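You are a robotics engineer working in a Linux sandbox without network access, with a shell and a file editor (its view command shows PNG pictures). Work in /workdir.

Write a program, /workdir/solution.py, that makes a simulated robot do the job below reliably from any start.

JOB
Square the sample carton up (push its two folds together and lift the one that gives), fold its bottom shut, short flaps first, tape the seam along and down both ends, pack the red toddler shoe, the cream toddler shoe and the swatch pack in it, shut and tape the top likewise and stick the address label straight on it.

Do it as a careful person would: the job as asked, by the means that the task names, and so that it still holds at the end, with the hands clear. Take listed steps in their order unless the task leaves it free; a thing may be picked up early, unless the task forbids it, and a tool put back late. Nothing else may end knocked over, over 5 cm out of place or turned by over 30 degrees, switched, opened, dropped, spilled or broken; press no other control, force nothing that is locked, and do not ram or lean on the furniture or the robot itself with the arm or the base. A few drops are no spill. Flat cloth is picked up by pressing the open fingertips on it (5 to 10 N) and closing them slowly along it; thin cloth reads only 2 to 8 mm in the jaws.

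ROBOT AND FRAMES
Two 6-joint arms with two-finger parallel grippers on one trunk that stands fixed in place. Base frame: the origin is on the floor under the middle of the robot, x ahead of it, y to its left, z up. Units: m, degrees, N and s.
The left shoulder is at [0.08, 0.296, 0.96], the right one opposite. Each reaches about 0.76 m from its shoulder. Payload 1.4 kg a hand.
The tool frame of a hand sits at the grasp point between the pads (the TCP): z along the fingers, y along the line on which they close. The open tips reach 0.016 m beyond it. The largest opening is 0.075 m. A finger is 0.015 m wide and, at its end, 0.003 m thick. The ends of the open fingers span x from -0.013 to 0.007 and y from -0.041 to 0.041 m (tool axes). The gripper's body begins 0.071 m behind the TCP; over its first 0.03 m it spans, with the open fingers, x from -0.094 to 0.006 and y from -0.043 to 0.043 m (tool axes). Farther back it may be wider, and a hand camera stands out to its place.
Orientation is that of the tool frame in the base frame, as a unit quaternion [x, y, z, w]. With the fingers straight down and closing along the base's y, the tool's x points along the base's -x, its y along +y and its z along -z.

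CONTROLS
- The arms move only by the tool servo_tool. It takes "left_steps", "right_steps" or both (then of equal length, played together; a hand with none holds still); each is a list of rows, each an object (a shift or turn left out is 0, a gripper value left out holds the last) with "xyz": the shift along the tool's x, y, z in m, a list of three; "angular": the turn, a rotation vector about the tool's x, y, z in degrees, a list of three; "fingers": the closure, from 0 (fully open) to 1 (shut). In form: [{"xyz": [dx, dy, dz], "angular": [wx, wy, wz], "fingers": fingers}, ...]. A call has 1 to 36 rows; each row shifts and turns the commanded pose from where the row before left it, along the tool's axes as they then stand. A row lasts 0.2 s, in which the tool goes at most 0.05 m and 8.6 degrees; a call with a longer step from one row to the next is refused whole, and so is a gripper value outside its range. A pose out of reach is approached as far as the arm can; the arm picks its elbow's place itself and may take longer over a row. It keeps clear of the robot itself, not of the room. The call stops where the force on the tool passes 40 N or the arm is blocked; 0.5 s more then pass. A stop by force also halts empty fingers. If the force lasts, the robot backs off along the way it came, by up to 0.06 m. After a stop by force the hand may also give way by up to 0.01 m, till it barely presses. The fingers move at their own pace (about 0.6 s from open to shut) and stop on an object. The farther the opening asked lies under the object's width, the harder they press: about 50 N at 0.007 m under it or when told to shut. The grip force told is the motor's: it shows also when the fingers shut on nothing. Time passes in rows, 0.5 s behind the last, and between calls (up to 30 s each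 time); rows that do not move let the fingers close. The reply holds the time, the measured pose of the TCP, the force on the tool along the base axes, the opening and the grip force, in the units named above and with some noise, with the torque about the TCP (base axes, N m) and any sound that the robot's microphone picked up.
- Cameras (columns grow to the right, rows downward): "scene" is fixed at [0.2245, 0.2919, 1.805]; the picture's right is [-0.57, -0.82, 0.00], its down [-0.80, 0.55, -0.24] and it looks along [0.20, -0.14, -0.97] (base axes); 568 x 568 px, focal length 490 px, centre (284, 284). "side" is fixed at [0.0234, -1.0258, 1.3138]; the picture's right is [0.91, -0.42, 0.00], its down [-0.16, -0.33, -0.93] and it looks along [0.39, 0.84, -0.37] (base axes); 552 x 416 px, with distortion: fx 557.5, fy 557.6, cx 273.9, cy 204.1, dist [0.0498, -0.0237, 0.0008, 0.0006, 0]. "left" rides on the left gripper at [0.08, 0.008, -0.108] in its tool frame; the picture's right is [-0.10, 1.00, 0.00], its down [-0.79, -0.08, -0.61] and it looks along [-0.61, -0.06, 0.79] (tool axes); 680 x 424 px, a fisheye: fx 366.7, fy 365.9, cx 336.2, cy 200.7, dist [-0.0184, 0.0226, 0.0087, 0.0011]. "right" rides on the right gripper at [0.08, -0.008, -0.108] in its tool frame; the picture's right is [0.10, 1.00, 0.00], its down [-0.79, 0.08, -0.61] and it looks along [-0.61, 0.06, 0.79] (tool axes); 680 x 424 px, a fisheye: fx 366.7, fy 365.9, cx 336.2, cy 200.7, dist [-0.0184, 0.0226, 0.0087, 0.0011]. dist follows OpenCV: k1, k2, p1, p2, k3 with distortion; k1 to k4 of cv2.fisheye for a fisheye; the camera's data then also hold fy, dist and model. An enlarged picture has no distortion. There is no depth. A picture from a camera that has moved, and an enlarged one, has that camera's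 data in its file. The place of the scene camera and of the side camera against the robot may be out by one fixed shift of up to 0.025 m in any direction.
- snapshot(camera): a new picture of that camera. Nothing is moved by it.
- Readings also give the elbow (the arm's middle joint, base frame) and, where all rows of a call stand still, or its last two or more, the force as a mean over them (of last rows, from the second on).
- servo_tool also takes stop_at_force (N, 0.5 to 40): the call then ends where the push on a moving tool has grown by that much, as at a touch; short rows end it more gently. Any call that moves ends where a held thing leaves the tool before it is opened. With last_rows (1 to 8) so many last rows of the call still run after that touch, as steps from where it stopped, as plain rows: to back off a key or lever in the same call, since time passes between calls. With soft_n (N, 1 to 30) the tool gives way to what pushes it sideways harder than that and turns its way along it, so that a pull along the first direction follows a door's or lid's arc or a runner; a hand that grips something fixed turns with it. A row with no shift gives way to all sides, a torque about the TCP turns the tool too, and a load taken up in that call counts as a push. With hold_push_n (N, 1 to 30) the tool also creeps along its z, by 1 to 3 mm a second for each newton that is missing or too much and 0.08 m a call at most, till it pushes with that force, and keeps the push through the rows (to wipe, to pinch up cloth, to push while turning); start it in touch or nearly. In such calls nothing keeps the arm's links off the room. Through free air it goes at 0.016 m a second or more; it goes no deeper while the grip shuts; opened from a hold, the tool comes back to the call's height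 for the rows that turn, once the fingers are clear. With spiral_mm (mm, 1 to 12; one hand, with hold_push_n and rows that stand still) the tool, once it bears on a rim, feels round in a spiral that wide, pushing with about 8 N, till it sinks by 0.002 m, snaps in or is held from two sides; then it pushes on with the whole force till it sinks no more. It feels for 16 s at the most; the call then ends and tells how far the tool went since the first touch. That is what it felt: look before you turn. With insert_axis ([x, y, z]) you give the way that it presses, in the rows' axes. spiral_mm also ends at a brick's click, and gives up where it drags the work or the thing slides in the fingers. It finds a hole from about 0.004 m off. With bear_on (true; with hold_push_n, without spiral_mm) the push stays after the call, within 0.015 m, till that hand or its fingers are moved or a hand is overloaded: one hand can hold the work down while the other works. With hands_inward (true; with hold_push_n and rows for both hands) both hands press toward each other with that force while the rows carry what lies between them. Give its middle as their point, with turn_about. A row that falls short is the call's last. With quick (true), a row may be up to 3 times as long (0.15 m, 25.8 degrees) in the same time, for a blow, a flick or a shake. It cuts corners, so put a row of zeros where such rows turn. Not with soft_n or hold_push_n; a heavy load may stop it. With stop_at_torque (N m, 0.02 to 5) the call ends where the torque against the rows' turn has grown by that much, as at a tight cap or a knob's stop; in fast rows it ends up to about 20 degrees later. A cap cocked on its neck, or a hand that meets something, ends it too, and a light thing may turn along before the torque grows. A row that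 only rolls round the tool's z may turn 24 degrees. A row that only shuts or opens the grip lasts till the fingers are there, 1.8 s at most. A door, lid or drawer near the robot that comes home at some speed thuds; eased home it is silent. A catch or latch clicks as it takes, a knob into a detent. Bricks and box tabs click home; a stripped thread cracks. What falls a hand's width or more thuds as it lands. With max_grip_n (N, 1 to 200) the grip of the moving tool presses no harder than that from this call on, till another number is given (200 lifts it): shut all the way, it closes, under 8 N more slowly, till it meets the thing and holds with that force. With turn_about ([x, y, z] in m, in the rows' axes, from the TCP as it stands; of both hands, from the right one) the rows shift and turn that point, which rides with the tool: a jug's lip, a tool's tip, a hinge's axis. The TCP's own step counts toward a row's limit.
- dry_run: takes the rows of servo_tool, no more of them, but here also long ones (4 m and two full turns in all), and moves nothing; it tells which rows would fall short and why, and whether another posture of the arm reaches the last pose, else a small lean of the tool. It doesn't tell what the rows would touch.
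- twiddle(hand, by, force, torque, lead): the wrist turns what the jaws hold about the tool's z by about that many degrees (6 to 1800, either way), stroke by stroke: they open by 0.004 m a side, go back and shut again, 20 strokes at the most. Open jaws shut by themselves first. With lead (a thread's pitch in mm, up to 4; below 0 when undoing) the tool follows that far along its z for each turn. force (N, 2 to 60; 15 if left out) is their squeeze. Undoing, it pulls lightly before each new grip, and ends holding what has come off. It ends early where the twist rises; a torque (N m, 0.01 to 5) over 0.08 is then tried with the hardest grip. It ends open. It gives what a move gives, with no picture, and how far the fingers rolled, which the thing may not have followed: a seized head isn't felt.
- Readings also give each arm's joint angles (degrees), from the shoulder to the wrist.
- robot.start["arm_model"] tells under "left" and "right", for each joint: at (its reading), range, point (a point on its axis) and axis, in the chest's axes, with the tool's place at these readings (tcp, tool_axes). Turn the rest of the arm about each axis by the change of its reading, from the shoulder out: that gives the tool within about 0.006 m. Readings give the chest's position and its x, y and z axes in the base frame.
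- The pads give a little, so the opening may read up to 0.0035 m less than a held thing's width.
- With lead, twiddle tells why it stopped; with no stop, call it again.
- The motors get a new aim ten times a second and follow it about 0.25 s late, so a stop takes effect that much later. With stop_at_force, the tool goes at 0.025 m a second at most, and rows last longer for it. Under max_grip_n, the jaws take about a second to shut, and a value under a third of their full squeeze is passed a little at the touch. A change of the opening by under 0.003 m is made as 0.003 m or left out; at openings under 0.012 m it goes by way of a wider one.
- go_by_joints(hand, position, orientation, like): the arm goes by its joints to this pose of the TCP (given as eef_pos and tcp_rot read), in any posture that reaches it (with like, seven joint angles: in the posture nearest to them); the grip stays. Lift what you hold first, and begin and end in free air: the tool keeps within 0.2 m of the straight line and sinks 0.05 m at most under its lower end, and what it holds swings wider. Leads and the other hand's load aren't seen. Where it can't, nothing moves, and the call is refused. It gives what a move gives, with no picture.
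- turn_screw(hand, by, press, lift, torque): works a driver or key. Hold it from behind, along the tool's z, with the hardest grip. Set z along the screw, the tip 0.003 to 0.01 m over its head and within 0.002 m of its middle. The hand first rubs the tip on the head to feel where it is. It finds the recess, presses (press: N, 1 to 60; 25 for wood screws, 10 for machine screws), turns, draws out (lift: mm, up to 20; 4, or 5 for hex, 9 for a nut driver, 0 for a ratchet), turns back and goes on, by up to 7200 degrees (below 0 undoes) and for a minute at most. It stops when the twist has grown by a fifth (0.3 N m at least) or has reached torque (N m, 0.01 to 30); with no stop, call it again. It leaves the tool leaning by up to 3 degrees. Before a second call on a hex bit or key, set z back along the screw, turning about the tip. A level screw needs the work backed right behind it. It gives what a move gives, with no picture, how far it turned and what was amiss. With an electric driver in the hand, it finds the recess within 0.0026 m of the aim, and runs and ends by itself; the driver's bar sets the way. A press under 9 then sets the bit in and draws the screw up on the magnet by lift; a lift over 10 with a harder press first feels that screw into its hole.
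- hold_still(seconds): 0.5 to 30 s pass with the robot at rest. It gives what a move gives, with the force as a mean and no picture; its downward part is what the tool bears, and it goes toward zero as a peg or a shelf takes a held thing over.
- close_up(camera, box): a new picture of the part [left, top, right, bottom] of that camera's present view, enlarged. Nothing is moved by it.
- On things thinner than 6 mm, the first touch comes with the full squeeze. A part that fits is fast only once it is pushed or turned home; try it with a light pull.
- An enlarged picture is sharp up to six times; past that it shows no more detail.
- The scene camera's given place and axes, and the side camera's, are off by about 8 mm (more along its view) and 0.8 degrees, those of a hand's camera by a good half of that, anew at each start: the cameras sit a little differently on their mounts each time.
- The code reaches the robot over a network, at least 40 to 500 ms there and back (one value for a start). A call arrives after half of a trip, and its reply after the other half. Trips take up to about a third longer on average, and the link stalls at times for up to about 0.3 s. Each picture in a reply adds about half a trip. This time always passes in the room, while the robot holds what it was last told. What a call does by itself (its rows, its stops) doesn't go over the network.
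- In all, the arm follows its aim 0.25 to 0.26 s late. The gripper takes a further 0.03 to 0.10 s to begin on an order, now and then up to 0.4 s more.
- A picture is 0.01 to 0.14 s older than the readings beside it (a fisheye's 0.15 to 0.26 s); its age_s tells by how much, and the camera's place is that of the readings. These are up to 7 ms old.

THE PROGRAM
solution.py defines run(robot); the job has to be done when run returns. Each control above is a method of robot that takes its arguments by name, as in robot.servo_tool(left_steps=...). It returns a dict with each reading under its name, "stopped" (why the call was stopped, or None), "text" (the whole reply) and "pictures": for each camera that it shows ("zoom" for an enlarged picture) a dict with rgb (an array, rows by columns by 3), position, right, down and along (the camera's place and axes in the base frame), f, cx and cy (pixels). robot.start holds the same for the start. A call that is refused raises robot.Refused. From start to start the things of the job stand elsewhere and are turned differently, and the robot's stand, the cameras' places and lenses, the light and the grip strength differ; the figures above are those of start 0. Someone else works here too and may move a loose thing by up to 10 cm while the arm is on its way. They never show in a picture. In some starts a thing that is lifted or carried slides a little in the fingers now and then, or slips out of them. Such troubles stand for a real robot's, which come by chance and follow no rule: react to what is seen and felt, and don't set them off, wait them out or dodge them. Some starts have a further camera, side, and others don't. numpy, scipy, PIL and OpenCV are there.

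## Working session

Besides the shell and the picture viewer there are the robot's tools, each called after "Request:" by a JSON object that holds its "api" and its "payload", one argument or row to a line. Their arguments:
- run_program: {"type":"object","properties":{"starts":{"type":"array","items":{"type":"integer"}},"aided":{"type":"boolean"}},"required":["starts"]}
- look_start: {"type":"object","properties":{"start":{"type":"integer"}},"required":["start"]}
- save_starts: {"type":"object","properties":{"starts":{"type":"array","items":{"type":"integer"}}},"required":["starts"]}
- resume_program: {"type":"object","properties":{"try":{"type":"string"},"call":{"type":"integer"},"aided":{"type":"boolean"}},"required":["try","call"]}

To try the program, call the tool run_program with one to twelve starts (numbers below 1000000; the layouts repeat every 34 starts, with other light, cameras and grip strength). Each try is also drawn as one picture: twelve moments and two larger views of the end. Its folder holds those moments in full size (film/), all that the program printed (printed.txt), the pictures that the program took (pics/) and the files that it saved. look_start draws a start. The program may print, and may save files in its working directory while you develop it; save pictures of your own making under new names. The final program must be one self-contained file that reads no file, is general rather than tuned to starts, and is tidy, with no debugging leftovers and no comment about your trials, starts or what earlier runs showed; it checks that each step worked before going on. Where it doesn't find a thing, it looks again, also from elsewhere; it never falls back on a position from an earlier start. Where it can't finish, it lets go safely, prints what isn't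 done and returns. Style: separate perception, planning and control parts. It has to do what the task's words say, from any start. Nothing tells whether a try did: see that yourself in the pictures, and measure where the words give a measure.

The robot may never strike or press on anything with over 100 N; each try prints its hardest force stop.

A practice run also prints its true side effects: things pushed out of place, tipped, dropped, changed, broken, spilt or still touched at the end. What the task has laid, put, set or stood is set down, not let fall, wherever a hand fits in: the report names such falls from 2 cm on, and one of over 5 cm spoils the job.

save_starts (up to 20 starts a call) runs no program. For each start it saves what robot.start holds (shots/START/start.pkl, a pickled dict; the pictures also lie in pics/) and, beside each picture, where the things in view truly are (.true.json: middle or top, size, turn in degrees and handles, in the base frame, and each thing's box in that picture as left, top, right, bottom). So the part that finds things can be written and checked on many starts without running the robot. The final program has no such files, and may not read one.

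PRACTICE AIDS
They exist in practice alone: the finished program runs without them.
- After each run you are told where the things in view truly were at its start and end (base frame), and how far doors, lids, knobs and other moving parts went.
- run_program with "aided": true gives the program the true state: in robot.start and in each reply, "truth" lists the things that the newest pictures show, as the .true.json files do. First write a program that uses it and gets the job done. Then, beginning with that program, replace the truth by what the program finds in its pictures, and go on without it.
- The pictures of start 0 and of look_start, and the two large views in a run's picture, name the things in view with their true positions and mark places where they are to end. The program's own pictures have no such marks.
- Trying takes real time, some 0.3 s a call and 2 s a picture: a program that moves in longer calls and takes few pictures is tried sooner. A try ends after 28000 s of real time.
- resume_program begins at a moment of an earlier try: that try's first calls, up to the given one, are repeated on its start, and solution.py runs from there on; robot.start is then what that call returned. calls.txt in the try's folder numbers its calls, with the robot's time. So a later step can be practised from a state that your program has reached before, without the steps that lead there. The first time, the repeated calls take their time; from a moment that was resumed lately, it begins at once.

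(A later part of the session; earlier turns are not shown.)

Request:
{"api": "run_program", "payload": {
  "starts": [123,124,125,126,127,128,129,130,131,132,133,134],
  "aided": true
}}

```text
start 123: the program ran to its end; ended at 219 s after 94 calls; force stops 0; side effects: none; picture: runs/072_start123/film.png
truly, at the start (base frame, m): toddler shoe middle [0.367, 0.402, 0.762], turned 19.0 degrees; sample carton inside top [0.397, 0.058, 0.828], turned -103.0 degrees; toddler shoe middle [0.38, 0.571, 0.763], turned -112.0 degrees; swatch pack middle [0.517, 0.483, 0.752], turned 26.0 degrees; address label middle [0.536, -0.287, 0.815], turned -110.0 degrees; sample carton right wall middle [0.395, -0.152, 0.745], turned to 2.0 degrees (shut 90.0, open 0.0); label feeder middle [0.561, -0.296, 0.777], turned -110.0 degrees; sample carton right bottom flap middle [0.307, -0.132, 0.745], turned to -0.0 degrees (shut 90.0, open 0.0); sample carton back wall middle [0.403, -0.118, 0.752], turned to 178.0 degrees (shut 90.0, open 0.0); sample carton back bottom flap middle [0.311, -0.097, 0.752], turned to 0.0 degrees (shut 90.0, open 0.0); sample carton back top flap middle [0.494, -0.139, 0.752], turned to 0.0 degrees (shut 90.0, open 0.0); cream jar middle [0.381, -0.709, 0.763], turned -85.0 degrees; red tape gun middle [0.44, 0.264, 0.769], turned 19.0 degrees; buffing brush middle [0.461, -0.737, 0.761], turned -81.0 degrees
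truly, at the end (base frame, m): sample carton middle [0.49, 0.153, 0.742], turned -106.0 degrees; toddler shoe middle [0.367, 0.402, 0.762], turned 19.0 degrees; sample carton inside top [0.447, 0.165, 0.828], turned -106.0 degrees; toddler shoe middle [0.38, 0.571, 0.763], turned -112.0 degrees; swatch pack middle [0.517, 0.483, 0.752], turned 26.0 degrees; address label middle [0.536, -0.287, 0.815], turned -110.0 degrees; cream jar middle [0.381, -0.709, 0.763], turned -85.0 degrees; red tape gun middle [0.447, 0.328, 0.769], turned -5.0 degrees; cream jar middle [0.388, -0.788, 0.763], turned -85.0 degrees; buffing brush middle [0.461, -0.737, 0.761], turned -81.0 degrees
truly, parts that move: sample carton right wall turns from 90 (shut) to 0 (open) degrees: 2 at the start, 2 to 96.7 on the way, 20.8 at the end; sample carton right bottom flap turns from 90 (shut) to 0 (open) degrees: -0 at the start, -0 to -0 on the way, -0 at the end; sample carton back wall turns from 90 (shut) to 0 (open) degrees: 178 at the start, 83.3 to 178 on the way, 159.2 at the end; sample carton back bottom flap turns from 90 (shut) to 0 (open) degrees: 0 at the start, 0 to 0.1 on the way, 0.1 at the end; sample carton back top flap turns from 90 (shut) to 0 (open) degrees: 0 at the start, -1.6 to 1 on the way, -1.6 at the end; sample carton left bottom flap turns from 90 (shut) to 0 (open) degrees: 0 at the start, 0 to 0.7 on the way, 0.7 at the end; sample carton front bottom flap turns from 90 (shut) to 0 (open) degrees: 0 at the start, 0 to 1.1 on the way, 0.3 at the end; sample carton left wall turns from 90 (shut) to 0 (open) degrees: 2 at the start, 2 to 96.7 on the way, 20.8 at the end
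Trying again: the fold did not give.
Trying again: the carton is not square.
Trying again: the arms have no room for it.
Trying again: the arms have no room for it.
Trying again: the arms have no room for it.
FAILED 1 square the carton up GivenUp(Trouble('the arms have no room for it'))

start 124: the program ran to its end; ended at 1847 s after 601 calls; force stops 0; side effects: none; picture: runs/072_start124/film.png
truly, at the start (base frame, m): sample carton middle [0.378, -0.087, 0.742], turned -97.0 degrees; toddler shoe middle [0.331, 0.417, 0.762], turned -54.0 degrees; sample carton inside top [0.334, -0.082, 0.828], turned -97.0 degrees; toddler shoe middle [0.516, 0.446, 0.763], turned 161.0 degrees; swatch pack middle [0.542, 0.315, 0.752], turned -171.0 degrees; address label middle [0.417, -0.453, 0.815], turned -122.0 degrees; sample carton front bottom flap middle [0.285, -0.076, 0.742], turned to 0.0 degrees (shut 90.0, open 0.0); sample carton left bottom flap middle [0.293, -0.042, 0.749], turned to 0.0 degrees (shut 90.0, open 0.0); sample carton left wall middle [0.382, -0.052, 0.749], turned to 2.0 degrees (shut 90.0, open 0.0); sample carton back bottom flap middle [0.265, -0.245, 0.752], turned to 0.0 degrees (shut 90.0, open 0.0); sample carton back wall middle [0.358, -0.256, 0.752], turned to 178.0 degrees (shut 90.0, open 0.0); red tape gun middle [0.466, 0.155, 0.769], turned -3.0 degrees; sample carton right bottom flap middle [0.264, -0.28, 0.745], turned to -0.0 degrees (shut 90.0, open 0.0); sample carton front top flap middle [0.471, -0.099, 0.742], turned to 0.0 degrees (shut 90.0, open 0.0); sample carton left top flap middle [0.472, -0.063, 0.749], turned to 0.0 degrees (shut 90.0, open 0.0); sample carton right wall middle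 [0.354, -0.291, 0.745], turned to 2.0 degrees (shut 90.0, open 0.0)
truly, at the end (base frame, m): sample carton middle [0.355, -0.148, 0.792], turned 68.0 degrees; toddler shoe middle [0.427, -0.126, 0.768], turned -109.0 degrees; sample carton inside top [0.435, -0.181, 0.748], turned 68.0 degrees; toddler shoe middle [0.479, -0.154, 0.768], turned -119.0 degrees; swatch pack middle [0.403, -0.255, 0.76], turned 68.0 degrees; address label middle [0.402, -0.153, 0.845], turned -27.0 degrees; label feeder middle [0.439, -0.467, 0.777], turned -122.0 degrees; sample carton left wall middle [0.389, -0.292, 0.792], turned to 89.3 degrees (shut 90.0, open 0.0); sample carton left top flap middle [0.405, -0.252, 0.839], turned to 89.9 degrees (shut 90.0, open 0.0); cream jar middle [0.194, -0.813, 0.763], turned -95.0 degrees; buffing brush middle [0.268, -0.854, 0.761], turned -91.0 degrees; sample carton left bottom flap middle [0.405, -0.252, 0.745], turned to 89.7 degrees (shut 90.0, open 0.0)
truly, parts that move: sample carton front bottom flap turns from 90 (shut) to 0 (open) degrees: 0 at the start, 0 to 90.7 on the way, 90 at the end; sample carton left bottom flap turns from 90 (shut) to 0 (open) degrees: 0 at the start, 0 to 149.9 on the way, 89.7 at the end; sample carton left wall turns from 90 (shut) to 0 (open) degrees: 2 at the start, 2 to 135 on the way, 89.3 at the end; sample carton back bottom flap turns from 90 (shut) to 0 (open) degrees: 0 at the start, -4.1 to 90.8 on the way, 90 at the end; sample carton back wall turns from 90 (shut) to 0 (open) degrees: 178 at the start, 45 to 178 on the way, 90.7 at the end; sample carton right bottom flap turns from 90 (shut) to 0 (open) degrees: -0 at the start, -0 to 165.1 on the way, 89.7 at the end; sample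 carton front top flap turns from 90 (shut) to 0 (open) degrees: 0 at the start, -0.2 to 90.3 on the way, 90 at the end; sample carton left top flap turns from 90 (shut) to 0 (open) degrees: 0 at the start, -1.3 to 115.8 on the way, 89.9 at the end
Trying again: the tape does not cover the seam.
Trying again: the fingers missed the cream shoe.
Trying again: what the fingers held has left them.
done 1846.3

start 125: the program ran to its end; ended at 1508 s after 553 calls; force stops 0; side effects: none; picture: runs/072_start125/film.png
truly, at the start (base frame, m): toddler shoe middle [0.386, 0.269, 0.762], turned 2.0 degrees; sample carton inside top [0.414, -0.035, 0.828], turned -90.0 degrees; toddler shoe middle [0.358, 0.425, 0.763], turned -87.0 degrees; swatch pack middle [0.521, 0.392, 0.752], turned -117.0 degrees; address label middle [0.426, -0.425, 0.815], turned -90.0 degrees; sample carton back bottom flap middle [0.365, -0.206, 0.752], turned to 0.0 degrees (shut 90.0, open 0.0); sample carton front bottom flap middle [0.364, -0.036, 0.742], turned to 0.0 degrees (shut 90.0, open 0.0); sample carton left bottom flap middle [0.368, -0.001, 0.749], turned to 0.0 degrees (shut 90.0, open 0.0); sample carton right bottom flap middle [0.37, -0.241, 0.745], turned to -0.0 degrees (shut 90.0, open 0.0); sample carton back wall middle [0.459, -0.205, 0.752], turned to 178.0 degrees (shut 90.0, open 0.0); sample carton left wall middle [0.458, 0.0, 0.749], turned to 2.0 degrees (shut 90.0, open 0.0); sample carton right wall middle [0.459, -0.24, 0.745], turned to 2.0 degrees (shut 90.0, open 0.0); red tape gun middle [0.471, 0.154, 0.769], turned 10.0 degrees; sample carton back top flap middle [0.553, -0.204, 0.752], turned to 0.0 degrees (shut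 90.0, open 0.0); sample carton front top flap middle [0.552, -0.035, 0.742], turned to 0.0 degrees (shut 90.0, open 0.0); sample carton left top flap middle [0.548, 0.001, 0.749], turned to 0.0 degrees (shut 90.0, open 0.0)
truly, at the end (base frame, m): sample carton middle [0.349, -0.111, 0.792], turned 68.0 degrees; toddler shoe middle [0.415, -0.087, 0.768], turned 72.0 degrees; sample carton inside top [0.429, -0.144, 0.748], turned 68.0 degrees; toddler shoe middle [0.477, -0.122, 0.768], turned -113.0 degrees; swatch pack middle [0.39, -0.214, 0.76], turned 70.0 degrees; address label middle [0.392, -0.124, 0.845], turned -25.0 degrees; label feeder middle [0.452, -0.425, 0.777], turned -90.0 degrees; sample carton left wall middle [0.383, -0.257, 0.792], turned to 89.7 degrees (shut 90.0, open 0.0); sample carton left top flap middle [0.399, -0.217, 0.839], turned to 89.9 degrees (shut 90.0, open 0.0); cream jar middle [0.331, -0.821, 0.763], turned -90.0 degrees
truly, parts that move: sample carton back bottom flap turns from 90 (shut) to 0 (open) degrees: 0 at the start, -4.1 to 91 on the way, 90 at the end; sample carton front bottom flap turns from 90 (shut) to 0 (open) degrees: 0 at the start, 0 to 91.1 on the way, 90 at the end; sample carton left bottom flap turns from 90 (shut) to 0 (open) degrees: 0 at the start, 0 to 155.3 on the way, 89.7 at the end; sample carton right bottom flap turns from 90 (shut) to 0 (open) degrees: -0 at the start, -0 to 168.6 on the way, 89.7 at the end; sample carton back wall turns from 90 (shut) to 0 (open) degrees: 178 at the start, 45 to 178 on the way, 90.3 at the end; sample carton left wall turns from 90 (shut) to 0 (open) degrees: 2 at the start, 2 to 135 on the way, 89.7 at the end; sample carton right wall turns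 from 90 (shut) to 0 (open) degrees: 2 at the start, 2 to 135 on the way, 89.7 at the end; sample carton back top flap turns from 90 (shut) to 0 (open) degrees: 0 at the start, -2.1 to 90.3 on the way, 90.2 at the end
Trying again: what the fingers held has left them.
done 1507.3

start 126: the program ran to its end; ended at 1548 s after 612 calls; force stops 0; side effects: none; picture: runs/072_start126/film.png
truly, at the start (base frame, m): toddler shoe middle [0.399, 0.356, 0.762], turned 9.0 degrees; sample carton inside top [0.46, 0.056, 0.828], turned -83.0 degrees; toddler shoe middle [0.345, 0.504, 0.763], turned -35.0 degrees; swatch pack middle [0.511, 0.423, 0.752], turned 116.0 degrees; address label middle [0.516, -0.33, 0.815], turned -83.0 degrees; sample carton front bottom flap middle [0.411, 0.051, 0.742], turned to 0.0 degrees (shut 90.0, open 0.0); sample carton back bottom flap middle [0.432, -0.118, 0.752], turned to 0.0 degrees (shut 90.0, open 0.0); sample carton left bottom flap middle [0.411, 0.086, 0.749], turned to 0.0 degrees (shut 90.0, open 0.0); sample carton right bottom flap middle [0.44, -0.153, 0.745], turned to -0.0 degrees (shut 90.0, open 0.0); red tape gun middle [0.496, 0.251, 0.769], turned 17.0 degrees; sample carton left wall middle [0.5, 0.097, 0.749], turned to 2.0 degrees (shut 90.0, open 0.0); sample carton back wall middle [0.525, -0.107, 0.752], turned to 178.0 degrees (shut 90.0, open 0.0); sample carton left top flap middle [0.59, 0.107, 0.749], turned to 0.0 degrees (shut 90.0, open 0.0); sample carton front top flap middle [0.598, 0.073, 0.742], turned to 0.0 degrees (shut 90.0, open 0.0); sample carton back top flap middle [0.618, -0.096, 0.752], turned to 0.0 degrees (shut 90.0, open 0.0); label feeder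 middle [0.542, -0.327, 0.777], turned -83.0 degrees
truly, at the end (base frame, m): sample carton middle [0.404, 0.0, 0.792], turned 64.0 degrees; toddler shoe middle [0.469, 0.012, 0.768], turned 58.0 degrees; sample carton inside top [0.482, -0.039, 0.748], turned 64.0 degrees; toddler shoe middle [0.534, -0.012, 0.768], turned -113.0 degrees; swatch pack middle [0.449, -0.103, 0.76], turned 64.0 degrees; address label middle [0.45, -0.019, 0.845], turned -27.0 degrees; cream jar middle [0.466, -0.733, 0.763], turned -83.0 degrees
truly, parts that move: sample carton front bottom flap turns from 90 (shut) to 0 (open) degrees: 0 at the start, 0 to 90.6 on the way, 90 at the end; sample carton back bottom flap turns from 90 (shut) to 0 (open) degrees: 0 at the start, -8 to 90.7 on the way, 90 at the end; sample carton left bottom flap turns from 90 (shut) to 0 (open) degrees: 0 at the start, 0 to 156.4 on the way, 89.7 at the end; sample carton right bottom flap turns from 90 (shut) to 0 (open) degrees: -0 at the start, -0 to 156.2 on the way, 89.7 at the end; sample carton left wall turns from 90 (shut) to 0 (open) degrees: 2 at the start, 2 to 135 on the way, 89.2 at the end; sample carton back wall turns from 90 (shut) to 0 (open) degrees: 178 at the start, 45 to 178 on the way, 90.8 at the end; sample carton left top flap turns from 90 (shut) to 0 (open) degrees: 0 at the start, -3 to 114.5 on the way, 89.9 at the end; sample carton front top flap turns from 90 (shut) to 0 (open) degrees: 0 at the start, 0 to 90.3 on the way, 90.1 at the end
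Trying again: the tape does not cover the seam.
Trying again: the fingers missed the cream shoe.
Trying again: the fingers missed the label.
done 1548.2

start 127: the program ran to its end; ended at 1583 s after 628 calls; force stops 0; side effects: none; picture: runs/072_start127/film.png
truly, at the start (base frame, m): sample carton middle [0.463, -0.128, 0.742], turned -79.0 degrees; toddler shoe middle [0.397, 0.223, 0.762], turned 5.0 degrees; sample carton inside top [0.419, -0.136, 0.828], turned -79.0 degrees; toddler shoe middle [0.372, 0.372, 0.763], turned 76.0 degrees; swatch pack middle [0.566, 0.239, 0.752], turned -36.0 degrees; address label middle [0.495, -0.483, 0.815], turned -76.0 degrees; sample carton right bottom flap middle [0.414, -0.346, 0.745], turned to -0.0 degrees (shut 90.0, open 0.0); sample carton back bottom flap middle [0.403, -0.313, 0.752], turned to 0.0 degrees (shut 90.0, open 0.0); label feeder middle [0.52, -0.477, 0.777], turned -76.0 degrees; sample carton back wall middle [0.495, -0.295, 0.752], turned to 178.0 degrees (shut 90.0, open 0.0); sample carton front bottom flap middle [0.371, -0.146, 0.742], turned to 0.0 degrees (shut 90.0, open 0.0)
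truly, at the end (base frame, m): sample carton middle [0.321, -0.11, 0.792], turned 55.0 degrees; toddler shoe middle [0.384, -0.107, 0.768], turned 48.0 degrees; sample carton inside top [0.392, -0.161, 0.748], turned 55.0 degrees; toddler shoe middle [0.438, -0.153, 0.768], turned -121.0 degrees; swatch pack middle [0.35, -0.216, 0.76], turned -122.0 degrees; address label middle [0.365, -0.138, 0.845], turned -37.0 degrees; sample carton left wall middle [0.322, -0.259, 0.792], turned to 88.7 degrees (shut 90.0, open 0.0); sample carton left top flap middle [0.346, -0.223, 0.839], turned to 89.9 degrees (shut 90.0, open 0.0); label feeder middle [0.52, -0.477, 0.777], turned -76.0 degrees; sample carton left bottom flap middle [0.346, -0.223, 0.745], turned to 89.7 degrees (shut 90.0, open 0.0)
truly, parts that move: sample carton right bottom flap turns from 90 (shut) to 0 (open) degrees: -0 at the start, -0 to 160.6 on the way, 89.7 at the end; sample carton back bottom flap turns from 90 (shut) to 0 (open) degrees: 0 at the start, -5.4 to 90.6 on the way, 90 at the end; sample carton back wall turns from 90 (shut) to 0 (open) degrees: 178 at the start, 45 to 178 on the way, 91.3 at the end; sample carton front bottom flap turns from 90 (shut) to 0 (open) degrees: 0 at the start, 0 to 90.7 on the way, 90 at the end; sample carton left bottom flap turns from 90 (shut) to 0 (open) degrees: 0 at the start, 0 to 157.3 on the way, 89.7 at the end; sample carton left wall turns from 90 (shut) to 0 (open) degrees: 2 at the start, 2 to 135 on the way, 88.7 at the end; sample carton left top flap turns from 90 (shut) to 0 (open) degrees: 0 at the start, -3.6 to 112.8 on the way, 89.9 at the end; sample carton front top flap turns from 90 (shut) to 0 (open) degrees: 0 at the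 start, 0 to 90.3 on the way, 90 at the end
Trying again: what the fingers held has left them.
Trying again: what the fingers held has left them.
done 1583.3

start 128: the program ran to its end; ended at 1415 s after 544 calls; force stops 0; side effects: none; picture: runs/072_start128/film.png
truly, at the start (base frame, m): toddler shoe middle [0.341, 0.263, 0.762], turned -6.0 degrees; sample carton inside top [0.356, -0.049, 0.828], turned -109.0 degrees; toddler shoe middle [0.379, 0.355, 0.763], turned 152.0 degrees; swatch pack middle [0.582, 0.318, 0.752], turned -162.0 degrees; address label middle [0.399, -0.448, 0.815], turned -100.0 degrees; red tape gun middle [0.429, 0.132, 0.769], turned 3.0 degrees; sample carton left bottom flap middle [0.325, -0.001, 0.749], turned to 0.0 degrees (shut 90.0, open 0.0); sample carton front bottom flap middle [0.309, -0.033, 0.742], turned to 0.0 degrees (shut 90.0, open 0.0); label feeder middle [0.425, -0.452, 0.777], turned -100.0 degrees; sample carton left wall middle [0.409, -0.031, 0.749], turned to 2.0 degrees (shut 90.0, open 0.0); sample carton right wall middle [0.331, -0.258, 0.745], turned to 2.0 degrees (shut 90.0, open 0.0); sample carton right top flap middle [0.416, -0.287, 0.745], turned to -0.0 degrees (shut 90.0, open 0.0); sample carton left top flap middle [0.494, -0.06, 0.749], turned to 0.0 degrees (shut 90.0, open 0.0); sample carton right bottom flap middle [0.246, -0.228, 0.745], turned to -0.0 degrees (shut 90.0, open 0.0); sample carton back wall middle [0.342, -0.224, 0.752], turned to 178.0 degrees (shut 90.0, open 0.0); sample carton back top flap middle [0.431, -0.255, 0.752], turned to 0.0 degrees (shut 90.0, open 0.0)
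truly, at the end (base frame, m): sample carton middle [0.326, -0.134, 0.792], turned 65.0 degrees; toddler shoe middle [0.39, -0.118, 0.768], turned 66.0 degrees; sample carton inside top [0.405, -0.171, 0.748], turned 65.0 degrees; toddler shoe middle [0.446, -0.154, 0.768], turned -116.0 degrees; swatch pack middle [0.372, -0.242, 0.76], turned 67.0 degrees; address label middle [0.374, -0.152, 0.845], turned -23.0 degrees; label feeder middle [0.425, -0.453, 0.777], turned -100.0 degrees; sample carton left wall middle [0.355, -0.28, 0.792], turned to 88.7 degrees (shut 90.0, open 0.0); sample carton left top flap middle [0.372, -0.24, 0.839], turned to 89.9 degrees (shut 90.0, open 0.0); cream jar middle [0.169, -0.818, 0.763], turned -97.0 degrees; buffing brush middle [0.242, -0.862, 0.761], turned -93.0 degrees; sample carton left bottom flap middle [0.372, -0.24, 0.745], turned to 89.7 degrees (shut 90.0, open 0.0); sample carton front top flap middle [0.365, -0.152, 0.843], turned to 90.0 degrees (shut 90.0, open 0.0)
truly, parts that move: sample carton left bottom flap turns from 90 (shut) to 0 (open) degrees: 0 at the start, 0 to 154.7 on the way, 89.7 at the end; sample carton front bottom flap turns from 90 (shut) to 0 (open) degrees: 0 at the start, 0 to 90.6 on the way, 90 at the end; sample carton left wall turns from 90 (shut) to 0 (open) degrees: 2 at the start, 2 to 135 on the way, 88.7 at the end; sample carton right wall turns from 90 (shut) to 0 (open) degrees: 2 at the start, 2 to 135 on the way, 88.7 at the end; sample carton right top flap turns from 90 (shut) to 0 (open) degrees: -0 at the start, -0.5 to 114.2 on the way, 89.9 at the end; sample carton left top flap turns from 90 (shut) to 0 (open) degrees: 0 at the start, -2.4 to 114.8 on the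 way, 89.9 at the end; sample carton right bottom flap turns from 90 (shut) to 0 (open) degrees: -0 at the start, -0 to 160.3 on the way, 89.7 at the end; sample carton back wall turns from 90 (shut) to 0 (open) degrees: 178 at the start, 45 to 178 on the way, 91.3 at the end
done 1414.6

start 129: the program ran to its end; ended at 1774 s after 562 calls; force stops 0; side effects: none; picture: runs/072_start129/film.png
truly, at the start (base frame, m): sample carton middle [0.443, 0.054, 0.742], turned -80.0 degrees; toddler shoe middle [0.359, 0.35, 0.762], turned 5.0 degrees; sample carton inside top [0.399, 0.047, 0.828], turned -80.0 degrees; toddler shoe middle [0.312, 0.502, 0.763], turned 77.0 degrees; swatch pack middle [0.59, 0.419, 0.752], turned -163.0 degrees; address label middle [0.479, -0.322, 0.815], turned -87.0 degrees; sample carton front bottom flap middle [0.351, 0.038, 0.742], turned to 0.0 degrees (shut 90.0, open 0.0); sample carton left bottom flap middle [0.349, 0.073, 0.749], turned to 0.0 degrees (shut 90.0, open 0.0); sample carton back bottom flap middle [0.381, -0.129, 0.752], turned to 0.0 degrees (shut 90.0, open 0.0); sample carton right bottom flap middle [0.391, -0.163, 0.745], turned to -0.0 degrees (shut 90.0, open 0.0); sample carton left wall middle [0.437, 0.089, 0.749], turned to 2.0 degrees (shut 90.0, open 0.0); sample carton back wall middle [0.473, -0.113, 0.752], turned to 178.0 degrees (shut 90.0, open 0.0); sample carton right wall middle [0.48, -0.148, 0.745], turned to 2.0 degrees (shut 90.0, open 0.0); red tape gun middle [0.448, 0.237, 0.769], turned 13.0 degrees; sample carton front top flap middle [0.536, 0.071, 0.742], turned to 0.0 degrees (shut 90.0, open 0.0); sample carton left top flap middle [0.526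, 0.105, 0.749], turned to 0.0 degrees (shut 90.0, open 0.0)
truly, at the end (base frame, m): sample carton middle [0.34, -0.055, 0.792], turned 62.0 degrees; toddler shoe middle [0.404, -0.043, 0.768], turned 62.0 degrees; sample carton inside top [0.417, -0.095, 0.748], turned 62.0 degrees; toddler shoe middle [0.465, -0.065, 0.769], turned 61.0 degrees; swatch pack middle [0.386, -0.155, 0.76], turned 65.0 degrees; address label middle [0.385, -0.074, 0.845], turned -31.0 degrees; cream jar middle [0.346, -0.742, 0.763], turned -87.0 degrees; sample carton left wall middle [0.361, -0.202, 0.792], turned to 89.4 degrees (shut 90.0, open 0.0); sample carton left top flap middle [0.381, -0.164, 0.839], turned to 89.9 degrees (shut 90.0, open 0.0); cream jar middle [0.349, -0.822, 0.763], turned -87.0 degrees; buffing brush middle [0.424, -0.774, 0.761], turned -83.0 degrees
truly, parts that move: sample carton front bottom flap turns from 90 (shut) to 0 (open) degrees: 0 at the start, 0 to 90.7 on the way, 90 at the end; sample carton left bottom flap turns from 90 (shut) to 0 (open) degrees: 0 at the start, 0 to 156.2 on the way, 89.7 at the end; sample carton back bottom flap turns from 90 (shut) to 0 (open) degrees: 0 at the start, -4.8 to 90.7 on the way, 90 at the end; sample carton right bottom flap turns from 90 (shut) to 0 (open) degrees: -0 at the start, -1 to 162.1 on the way, 89.7 at the end; sample carton left wall turns from 90 (shut) to 0 (open) degrees: 2 at the start, 2 to 135 on the way, 89.4 at the end; sample carton back wall turns from 90 (shut) to 0 (open) degrees: 178 at the start, 45 to 178 on the way, 90.6 at the end; sample carton right wall turns from 90 (shut) to 0 (open) degrees: 2 at the start, 2 to 135 on the way, 89.4 at the end; sample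 carton front top flap turns from 90 (shut) to 0 (open) degrees: 0 at the start, -1 to 90.3 on the way, 90.1 at the end
Trying again: the fold did not give.
done 1772.9

start 130: the program ran to its end; ended at 1536 s after 574 calls; force stops 3, the hardest at 40 N; side effects: none; picture: runs/072_start130/film.png
truly, at the start (base frame, m): sample carton middle [0.499, 0.077, 0.742], turned -84.0 degrees; toddler shoe middle [0.365, 0.424, 0.762], turned -171.0 degrees; sample carton inside top [0.454, 0.072, 0.828], turned -84.0 degrees; toddler shoe middle [0.415, 0.541, 0.763], turned -136.0 degrees; swatch pack middle [0.571, 0.497, 0.752], turned -94.0 degrees; address label middle [0.352, -0.316, 0.815], turned -72.0 degrees; label feeder middle [0.377, -0.308, 0.777], turned -72.0 degrees; red tape gun middle [0.439, 0.264, 0.769], turned 16.0 degrees; sample carton left bottom flap middle [0.405, 0.102, 0.749], turned to 0.0 degrees (shut 90.0, open 0.0); sample carton front bottom flap middle [0.405, 0.066, 0.742], turned to 0.0 degrees (shut 90.0, open 0.0); sample carton left wall middle [0.495, 0.112, 0.749], turned to 2.0 degrees (shut 90.0, open 0.0); sample carton back bottom flap middle [0.424, -0.103, 0.752], turned to 0.0 degrees (shut 90.0, open 0.0); sample carton left top flap middle [0.584, 0.122, 0.749], turned to 0.0 degrees (shut 90.0, open 0.0); cream jar middle [0.353, -0.706, 0.763], turned -86.0 degrees; sample carton front top flap middle [0.592, 0.087, 0.742], turned to 0.0 degrees (shut 90.0, open 0.0); sample carton back wall middle [0.518, -0.092, 0.752], turned to 178.0 degrees (shut 90.0, open 0.0)
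truly, at the end (base frame, m): sample carton middle [0.379, -0.094, 0.792], turned 74.0 degrees; toddler shoe middle [0.436, -0.076, 0.768], turned -108.0 degrees; sample carton inside top [0.463, -0.117, 0.748], turned 74.0 degrees; toddler shoe middle [0.498, -0.085, 0.768], turned -106.0 degrees; swatch pack middle [0.446, -0.197, 0.76], turned 76.0 degrees; address label middle [0.415, -0.133, 0.845], turned -17.0 degrees; cream jar middle [0.353, -0.706, 0.763], turned -86.0 degrees; label feeder middle [0.378, -0.307, 0.777], turned -72.0 degrees; cream jar middle [0.359, -0.786, 0.763], turned -86.0 degrees; buffing brush middle [0.432, -0.736, 0.761], turned -82.0 degrees
truly, parts that move: sample carton left bottom flap turns from 90 (shut) to 0 (open) degrees: 0 at the start, 0 to 156.7 on the way, 89.7 at the end; sample carton front bottom flap turns from 90 (shut) to 0 (open) degrees: 0 at the start, 0 to 90.8 on the way, 90 at the end; sample carton left wall turns from 90 (shut) to 0 (open) degrees: 2 at the start, 2 to 135 on the way, 89.7 at the end; sample carton back bottom flap turns from 90 (shut) to 0 (open) degrees: 0 at the start, -6.5 to 90.8 on the way, 90 at the end; sample carton left top flap turns from 90 (shut) to 0 (open) degrees: 0 at the start, -1.8 to 113.4 on the way, 89.9 at the end; sample carton front top flap turns from 90 (shut) to 0 (open) degrees: 0 at the start, -0.3 to 90.3 on the way, 90 at the end; sample carton back wall turns from 90 (shut) to 0 (open) degrees: 178 at the start, 45 to 178 on the way, 90.3 at the end; sample carton back top flap turns from 90 (shut) to 0 (open) degrees: 0 at the start, -1.4 to 90.3 on the way, 90.1 at the end
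Trying again: what the fingers held has left them.
Trying again: a flap does not go down.
Trying again: stopped in row 5 (right hand): the force on the tool passed its limit at 40 N (the readings are from after the stop); the commanded pose is now the measured one.
Trying again: stopped in row 5 (right hand): the force on the tool passed its limit at 40 N (the readings are from after the stop); the commanded pose is now the measured one.
Trying again: stopped in row 5 (right hand): the force on the tool passed its limit at 40 N (the readings are from after the stop); the commanded pose is now the measured one.
done 1536.3

start 131: the program ran to its end; ended at 168 s after 78 calls; force stops 1, the hardest at 40 N; side effects: none; picture: runs/072_start131/film.png
truly, at the start (base frame, m): sample carton middle [0.423, -0.052, 0.742], turned -77.0 degrees; toddler shoe middle [0.294, 0.316, 0.762], turned 15.0 degrees; sample carton inside top [0.379, -0.062, 0.828], turned -77.0 degrees; toddler shoe middle [0.334, 0.434, 0.763], turned 160.0 degrees; swatch pack middle [0.483, 0.403, 0.752], turned -76.0 degrees; address label middle [0.475, -0.404, 0.815], turned -73.0 degrees; sample carton front bottom flap middle [0.331, -0.072, 0.742], turned to 0.0 degrees (shut 90.0, open 0.0); sample carton left bottom flap middle [0.327, -0.037, 0.749], turned to 0.0 degrees (shut 90.0, open 0.0); red tape gun middle [0.417, 0.173, 0.769], turned 12.0 degrees; sample carton left wall middle [0.415, -0.018, 0.749], turned to 2.0 degrees (shut 90.0, open 0.0); sample carton back bottom flap middle [0.368, -0.238, 0.752], turned to 0.0 degrees (shut 90.0, open 0.0); sample carton back wall middle [0.46, -0.218, 0.752], turned to 178.0 degrees (shut 90.0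, open 0.0); sample carton right bottom flap middle [0.38, -0.272, 0.745], turned to -0.0 degrees (shut 90.0, open 0.0); sample carton left top flap middle [0.503, 0.002, 0.749], turned to 0.0 degrees (shut 90.0, open 0.0); sample carton front top flap middle [0.514, -0.031, 0.742], turned to 0.0 degrees (shut 90.0, open 0.0); sample carton back top flap middle [0.552, -0.197, 0.752], turned to 0.0 degrees (shut 90.0, open 0.0)
truly, at the end (base frame, m): sample carton middle [0.395, -0.131, 0.742], turned -72.0 degrees; toddler shoe middle [0.294, 0.316, 0.762], turned 15.0 degrees; sample carton inside top [0.353, -0.145, 0.828], turned -72.0 degrees; toddler shoe middle [0.334, 0.434, 0.763], turned 160.0 degrees; swatch pack middle [0.483, 0.403, 0.752], turned -76.0 degrees; address label middle [0.475, -0.404, 0.815], turned -73.0 degrees; sample carton back bottom flap middle [0.347, -0.29, 0.846], turned to 0.1 degrees (shut 90.0, open 0.0); sample carton right bottom flap middle [0.367, -0.339, 0.792], turned to 0.0 degrees (shut 90.0, open 0.0); sample carton back wall middle [0.437, -0.262, 0.846], turned to 143.9 degrees (shut 90.0, open 0.0); cream jar middle [0.331, -0.798, 0.763], turned -86.0 degrees; sample carton right wall middle [0.453, -0.312, 0.792], turned to 36.1 degrees (shut 90.0, open 0.0); label feeder middle [0.5, -0.397, 0.777], turned -73.0 degrees
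truly, parts that move: sample carton front bottom flap turns from 90 (shut) to 0 (open) degrees: 0 at the start, 0 to 0.1 on the way, 0.1 at the end; sample carton left bottom flap turns from 90 (shut) to 0 (open) degrees: 0 at the start, 0 to 0 on the way, -0 at the end; sample carton left wall turns from 90 (shut) to 0 (open) degrees: 2 at the start, 2 to 99.3 on the way, 36.1 at the end; sample carton back bottom flap turns from 90 (shut) to 0 (open) degrees: 0 at the start, 0 to 0.1 on the way, 0.1 at the end; sample carton back wall turns from 90 (shut) to 0 (open) degrees: 178 at the start, 80.7 to 178 on the way, 143.9 at the end; sample carton right bottom flap turns from 90 (shut) to 0 (open) degrees: -0 at the start, -0 to -0 on the way, 0 at the end; sample carton left top flap turns from 90 (shut) to 0 (open) degrees: 0 at the start, 0 to 0 on the way, -0 at the end; sample carton front top flap turns from 90 (shut) to 0 (open) degrees: 0 at the start, 0 to 0.1 on the way, 0.1 at the end
Trying again: stopped in row 4 (left hand): the force on the tool passed its limit at 40 N (the readings are from after the stop); the commanded pose is now the measured one.
Trying again: the arms have no room for it.
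Trying again: the arms have no room for it.
Trying again: the arms have no room for it.
Trying again: the arms have no room for it.
FAILED 1 square the carton up GivenUp(Trouble('the arms have no room for it'))

start 132: the program ran to its end; ended at 788 s after 298 calls; force stops 0; side effects: none; picture: runs/072_start132/film.png
truly, at the start (base frame, m): sample carton middle [0.451, -0.054, 0.742], turned -100.0 degrees; toddler shoe middle [0.351, 0.468, 0.762], turned 89.0 degrees; sample carton inside top [0.407, -0.047, 0.828], turned -100.0 degrees; toddler shoe middle [0.613, 0.461, 0.763], turned -174.0 degrees; swatch pack middle [0.645, 0.339, 0.752], turned 78.0 degrees; address label middle [0.349, -0.441, 0.815], turned -104.0 degrees; label feeder middle [0.374, -0.447, 0.777], turned -104.0 degrees; sample carton right bottom flap middle [0.326, -0.241, 0.745], turned to -0.0 degrees (shut 90.0, open 0.0); sample carton right wall middle [0.415, -0.256, 0.745], turned to 2.0 degrees (shut 90.0, open 0.0); sample carton back bottom flap middle [0.329, -0.205, 0.752], turned to 0.0 degrees (shut 90.0, open 0.0); red tape gun middle [0.485, 0.17, 0.769], turned 7.0 degrees; sample carton back wall middle [0.421, -0.222, 0.752], turned to 178.0 degrees (shut 90.0, open 0.0); sample carton back top flap middle [0.514, -0.238, 0.752], turned to 0.0 degrees (shut 90.0, open 0.0); sample carton left bottom flap middle [0.368, -0.004, 0.749], turned to 0.0 degrees (shut 90.0, open 0.0); sample carton front bottom flap middle [0.358, -0.038, 0.742], turned to 0.0 degrees (shut 90.0, open 0.0); sample carton left wall middle [0.457, -0.02, 0.749], turned to 2.0 degrees (shut 90.0, open 0.0)
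truly, at the end (base frame, m): sample carton middle [0.296, -0.089, 0.792], turned 90.0 degrees; toddler shoe middle [0.351, 0.468, 0.762], turned 89.0 degrees; sample carton inside top [0.382, -0.089, 0.748], turned 90.0 degrees; toddler shoe middle [0.613, 0.461, 0.763], turned -174.0 degrees; swatch pack middle [0.733, 0.311, 0.752], turned 87.0 degrees; address label middle [0.349, -0.441, 0.815], turned -104.0 degrees
truly, parts that move: sample carton right bottom flap turns from 90 (shut) to 0 (open) degrees: -0 at the start, -0 to 158.4 on the way, 96.6 at the end; sample carton right wall turns from 90 (shut) to 0 (open) degrees: 2 at the start, 2 to 135 on the way, 91.1 at the end; sample carton back bottom flap turns from 90 (shut) to 0 (open) degrees: 0 at the start, -3.8 to 90.7 on the way, 90.6 at the end; sample carton back wall turns from 90 (shut) to 0 (open) degrees: 178 at the start, 45 to 178 on the way, 88.9 at the end; sample carton back top flap turns from 90 (shut) to 0 (open) degrees: 0 at the start, -6 to 2 on the way, -0.6 at the end; sample carton left bottom flap turns from 90 (shut) to 0 (open) degrees: 0 at the start, 0 to 164.3 on the way, 97.8 at the end; sample carton front bottom flap turns from 90 (shut) to 0 (open) degrees: 0 at the start, 0 to 90.6 on the way, 90.5 at the end; sample carton left wall turns from 90 (shut) to 0 (open) degrees: 2 at the start, 2 to 135 on the way, 91.1 at the end
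Trying again: the tape does not cover the seam.
Trying again: the fingers missed the swatch pack.
Trying again: the arms have no room for it.
Trying again: the arms have no room for it.
Trying again: the arms have no room for it.
Trying again: the arms have no room for it.
FAILED 8 pack the swatch pack GivenUp(Trouble('the arms have no room for it'))

start 133: the program ran to its end; ended at 1739 s after 606 calls; force stops 0; side effects: none; picture: runs/072_start133/film.png
truly, at the start (base frame, m): toddler shoe middle [0.406, 0.334, 0.762], turned -8.0 degrees; sample carton inside top [0.413, -0.036, 0.828], turned -101.0 degrees; toddler shoe middle [0.682, 0.405, 0.763], turned -156.0 degrees; swatch pack middle [0.449, 0.512, 0.752], turned 17.0 degrees; address label middle [0.491, -0.445, 0.815], turned -73.0 degrees; red tape gun middle [0.484, 0.177, 0.769], turned 10.0 degrees; sample carton right bottom flap middle [0.33, -0.229, 0.745], turned to -0.0 degrees (shut 90.0, open 0.0); label feeder middle [0.516, -0.438, 0.777], turned -73.0 degrees; sample carton right wall middle [0.419, -0.246, 0.745], turned to 2.0 degrees (shut 90.0, open 0.0); sample carton back bottom flap middle [0.333, -0.194, 0.752], turned to 0.0 degrees (shut 90.0, open 0.0); sample carton left bottom flap middle [0.374, 0.007, 0.749], turned to 0.0 degrees (shut 90.0, open 0.0); sample carton back wall middle [0.425, -0.211, 0.752], turned to 178.0 degrees (shut 90.0, open 0.0); sample carton front bottom flap middle [0.364, -0.027, 0.742], turned to 0.0 degrees (shut 90.0, open 0.0); sample carton left wall middle [0.463, -0.009, 0.749], turned to 2.0 degrees (shut 90.0, open 0.0); sample carton back top flap middle [0.517, -0.228, 0.752], turned to 0.0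 degrees (shut 90.0, open 0.0); cream jar middle [0.306, -0.783, 0.763], turned -92.0 degrees
truly, at the end (base frame, m): sample carton middle [0.337, -0.119, 0.792], turned 64.0 degrees; toddler shoe middle [0.397, -0.112, 0.768], turned 63.0 degrees; sample carton inside top [0.416, -0.157, 0.748], turned 64.0 degrees; toddler shoe middle [0.456, -0.141, 0.78], turned -117.0 degrees; swatch pack middle [0.39, -0.222, 0.76], turned -115.0 degrees; address label middle [0.387, -0.117, 0.845], turned -28.0 degrees; sample carton left wall middle [0.364, -0.266, 0.792], turned to 89.4 degrees (shut 90.0, open 0.0); cream jar middle [0.306, -0.783, 0.763], turned -92.0 degrees; sample carton left top flap middle [0.382, -0.227, 0.839], turned to 89.9 degrees (shut 90.0, open 0.0); label feeder middle [0.516, -0.438, 0.777], turned -73.0 degrees; buffing brush middle [0.382, -0.821, 0.761], turned -88.0 degrees
truly, parts that move: sample carton right bottom flap turns from 90 (shut) to 0 (open) degrees: -0 at the start, -0 to 161.6 on the way, 89.7 at the end; sample carton right wall turns from 90 (shut) to 0 (open) degrees: 2 at the start, 2 to 135 on the way, 89.4 at the end; sample carton back bottom flap turns from 90 (shut) to 0 (open) degrees: 0 at the start, -7.3 to 90.7 on the way, 90 at the end; sample carton left bottom flap turns from 90 (shut) to 0 (open) degrees: 0 at the start, 0 to 153.5 on the way, 89.7 at the end; sample carton back wall turns from 90 (shut) to 0 (open) degrees: 178 at the start, 45 to 178 on the way, 90.6 at the end; sample carton front bottom flap turns from 90 (shut) to 0 (open) degrees: 0 at the start, -0.2 to 90.6 on the way, 90 at the end; sample carton left wall turns from 90 (shut) to 0 (open) degrees: 2 at the start, 2 to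 135 on the way, 89.4 at the end; sample carton back top flap turns from 90 (shut) to 0 (open) degrees: 0 at the start, -1.9 to 90.3 on the way, 90.2 at the end
Trying again: a long flap stands up again.
Trying again: a long flap stands up again.
done 1738.8

start 134: the program ran to its end; ended at 1541 s after 577 calls; force stops 0; side effects: parcel back top is still touched; picture: runs/072_start134/film.png
truly, at the start (base frame, m): sample carton middle [0.43, -0.009, 0.742], turned -66.0 degrees; toddler shoe middle [0.463, 0.355, 0.762], turned 17.0 degrees; sample carton inside top [0.389, -0.027, 0.828], turned -66.0 degrees; toddler shoe middle [0.309, 0.363, 0.763], turned -65.0 degrees; swatch pack middle [0.423, 0.454, 0.752], turned -6.0 degrees; address label middle [0.488, -0.436, 0.815], turned -47.0 degrees; red tape gun middle [0.455, 0.186, 0.769], turned 15.0 degrees; label feeder middle [0.507, -0.418, 0.777], turned -47.0 degrees; sample carton left wall middle [0.416, 0.023, 0.749], turned to 2.0 degrees (shut 90.0, open 0.0); sample carton left top flap middle [0.498, 0.059, 0.749], turned to 0.0 degrees (shut 90.0, open 0.0); sample carton left bottom flap middle [0.333, -0.013, 0.749], turned to 0.0 degrees (shut 90.0, open 0.0); sample carton right bottom flap middle [0.43, -0.233, 0.745], turned to -0.0 degrees (shut 90.0, open 0.0); sample carton back bottom flap middle [0.412, -0.202, 0.752], turned to 0.0 degrees (shut 90.0, open 0.0); sample carton front top flap middle [0.516, 0.029, 0.742], turned to 0.0 degrees (shut 90.0, open 0.0); sample carton front bottom flap middle [0.344, -0.047, 0.742], turned to 0.0 degrees (shut 90.0, open 0.0); sample carton back wall middle [0.498, -0.164, 0.752], turned to 178.0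 degrees (shut 90.0, open 0.0)
truly, at the end (base frame, m): sample carton middle [0.487, -0.137, 0.792], turned -120.0 degrees; toddler shoe middle [0.431, -0.158, 0.768], turned -116.0 degrees; sample carton inside top [0.412, -0.094, 0.748], turned -120.0 degrees; toddler shoe middle [0.37, -0.12, 0.768], turned 65.0 degrees; swatch pack middle [0.453, -0.026, 0.76], turned 67.0 degrees; address label middle [0.488, -0.436, 0.815], turned -47.0 degrees; sample carton back top flap middle [0.374, -0.071, 0.843], turned to 90.1 degrees (shut 90.0, open 0.0); sample carton left top flap middle [0.451, -0.025, 0.839], turned to 89.8 degrees (shut 90.0, open 0.0); sample carton back wall middle [0.337, -0.05, 0.792], turned to 89.8 degrees (shut 90.0, open 0.0); sample carton left wall middle [0.473, 0.012, 0.792], turned to 90.2 degrees (shut 90.0, open 0.0); sample carton front top flap middle [0.45, -0.116, 0.843], turned to 89.9 degrees (shut 90.0, open 0.0); sample carton back bottom flap middle [0.374, -0.071, 0.742], turned to 90.0 degrees (shut 90.0, open 0.0); sample carton left bottom flap middle [0.451, -0.025, 0.745], turned to 89.7 degrees (shut 90.0, open 0.0); sample carton right top flap middle [0.373, -0.162, 0.839], turned to 89.8 degrees (shut 90.0, open 0.0); sample carton front bottom flap middle [0.45, -0.116, 0.742], turned to 90.0 degrees (shut 90.0, open 0.0); sample carton right bottom flap middle [0.373, -0.162, 0.745], turned to 89.7 degrees (shut 90.0, open 0.0)
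truly, parts that move: sample carton left wall turns from 90 (shut) to 0 (open) degrees: 2 at the start, 2 to 135 on the way, 90.2 at the end; sample carton left top flap turns from 90 (shut) to 0 (open) degrees: 0 at the start, -2.5 to 115.7 on the way, 89.8 at the end; sample carton left bottom flap turns from 90 (shut) to 0 (open) degrees: 0 at the start, 0 to 156 on the way, 89.7 at the end; sample carton right bottom flap turns from 90 (shut) to 0 (open) degrees: -0 at the start, -0 to 161.8 on the way, 89.7 at the end; sample carton back bottom flap turns from 90 (shut) to 0 (open) degrees: 0 at the start, -4.3 to 90.7 on the way, 90 at the end; sample carton front top flap turns from 90 (shut) to 0 (open) degrees: 0 at the start, -0.4 to 90.3 on the way, 89.9 at the end; sample carton front bottom flap turns from 90 (shut) to 0 (open) degrees: 0 at the start, 0 to 90.7 on the way, 90 at the end; sample carton back wall turns from 90 (shut) to 0 (open) degrees: 178 at the start, 45 to 178 on the way, 89.8 at the end
Trying again: a flap does not go down.
Trying again: the tape does not cover the seam.
Trying again: a flap does not go down.
Trying again: a flap does not go down.
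Trying again: a flap does not go down.
Trying again: a flap does not go down.
Trying again: a flap does not go down.
FAILED 14 tape the top GivenUp(Trouble('a flap does not go down'))
```

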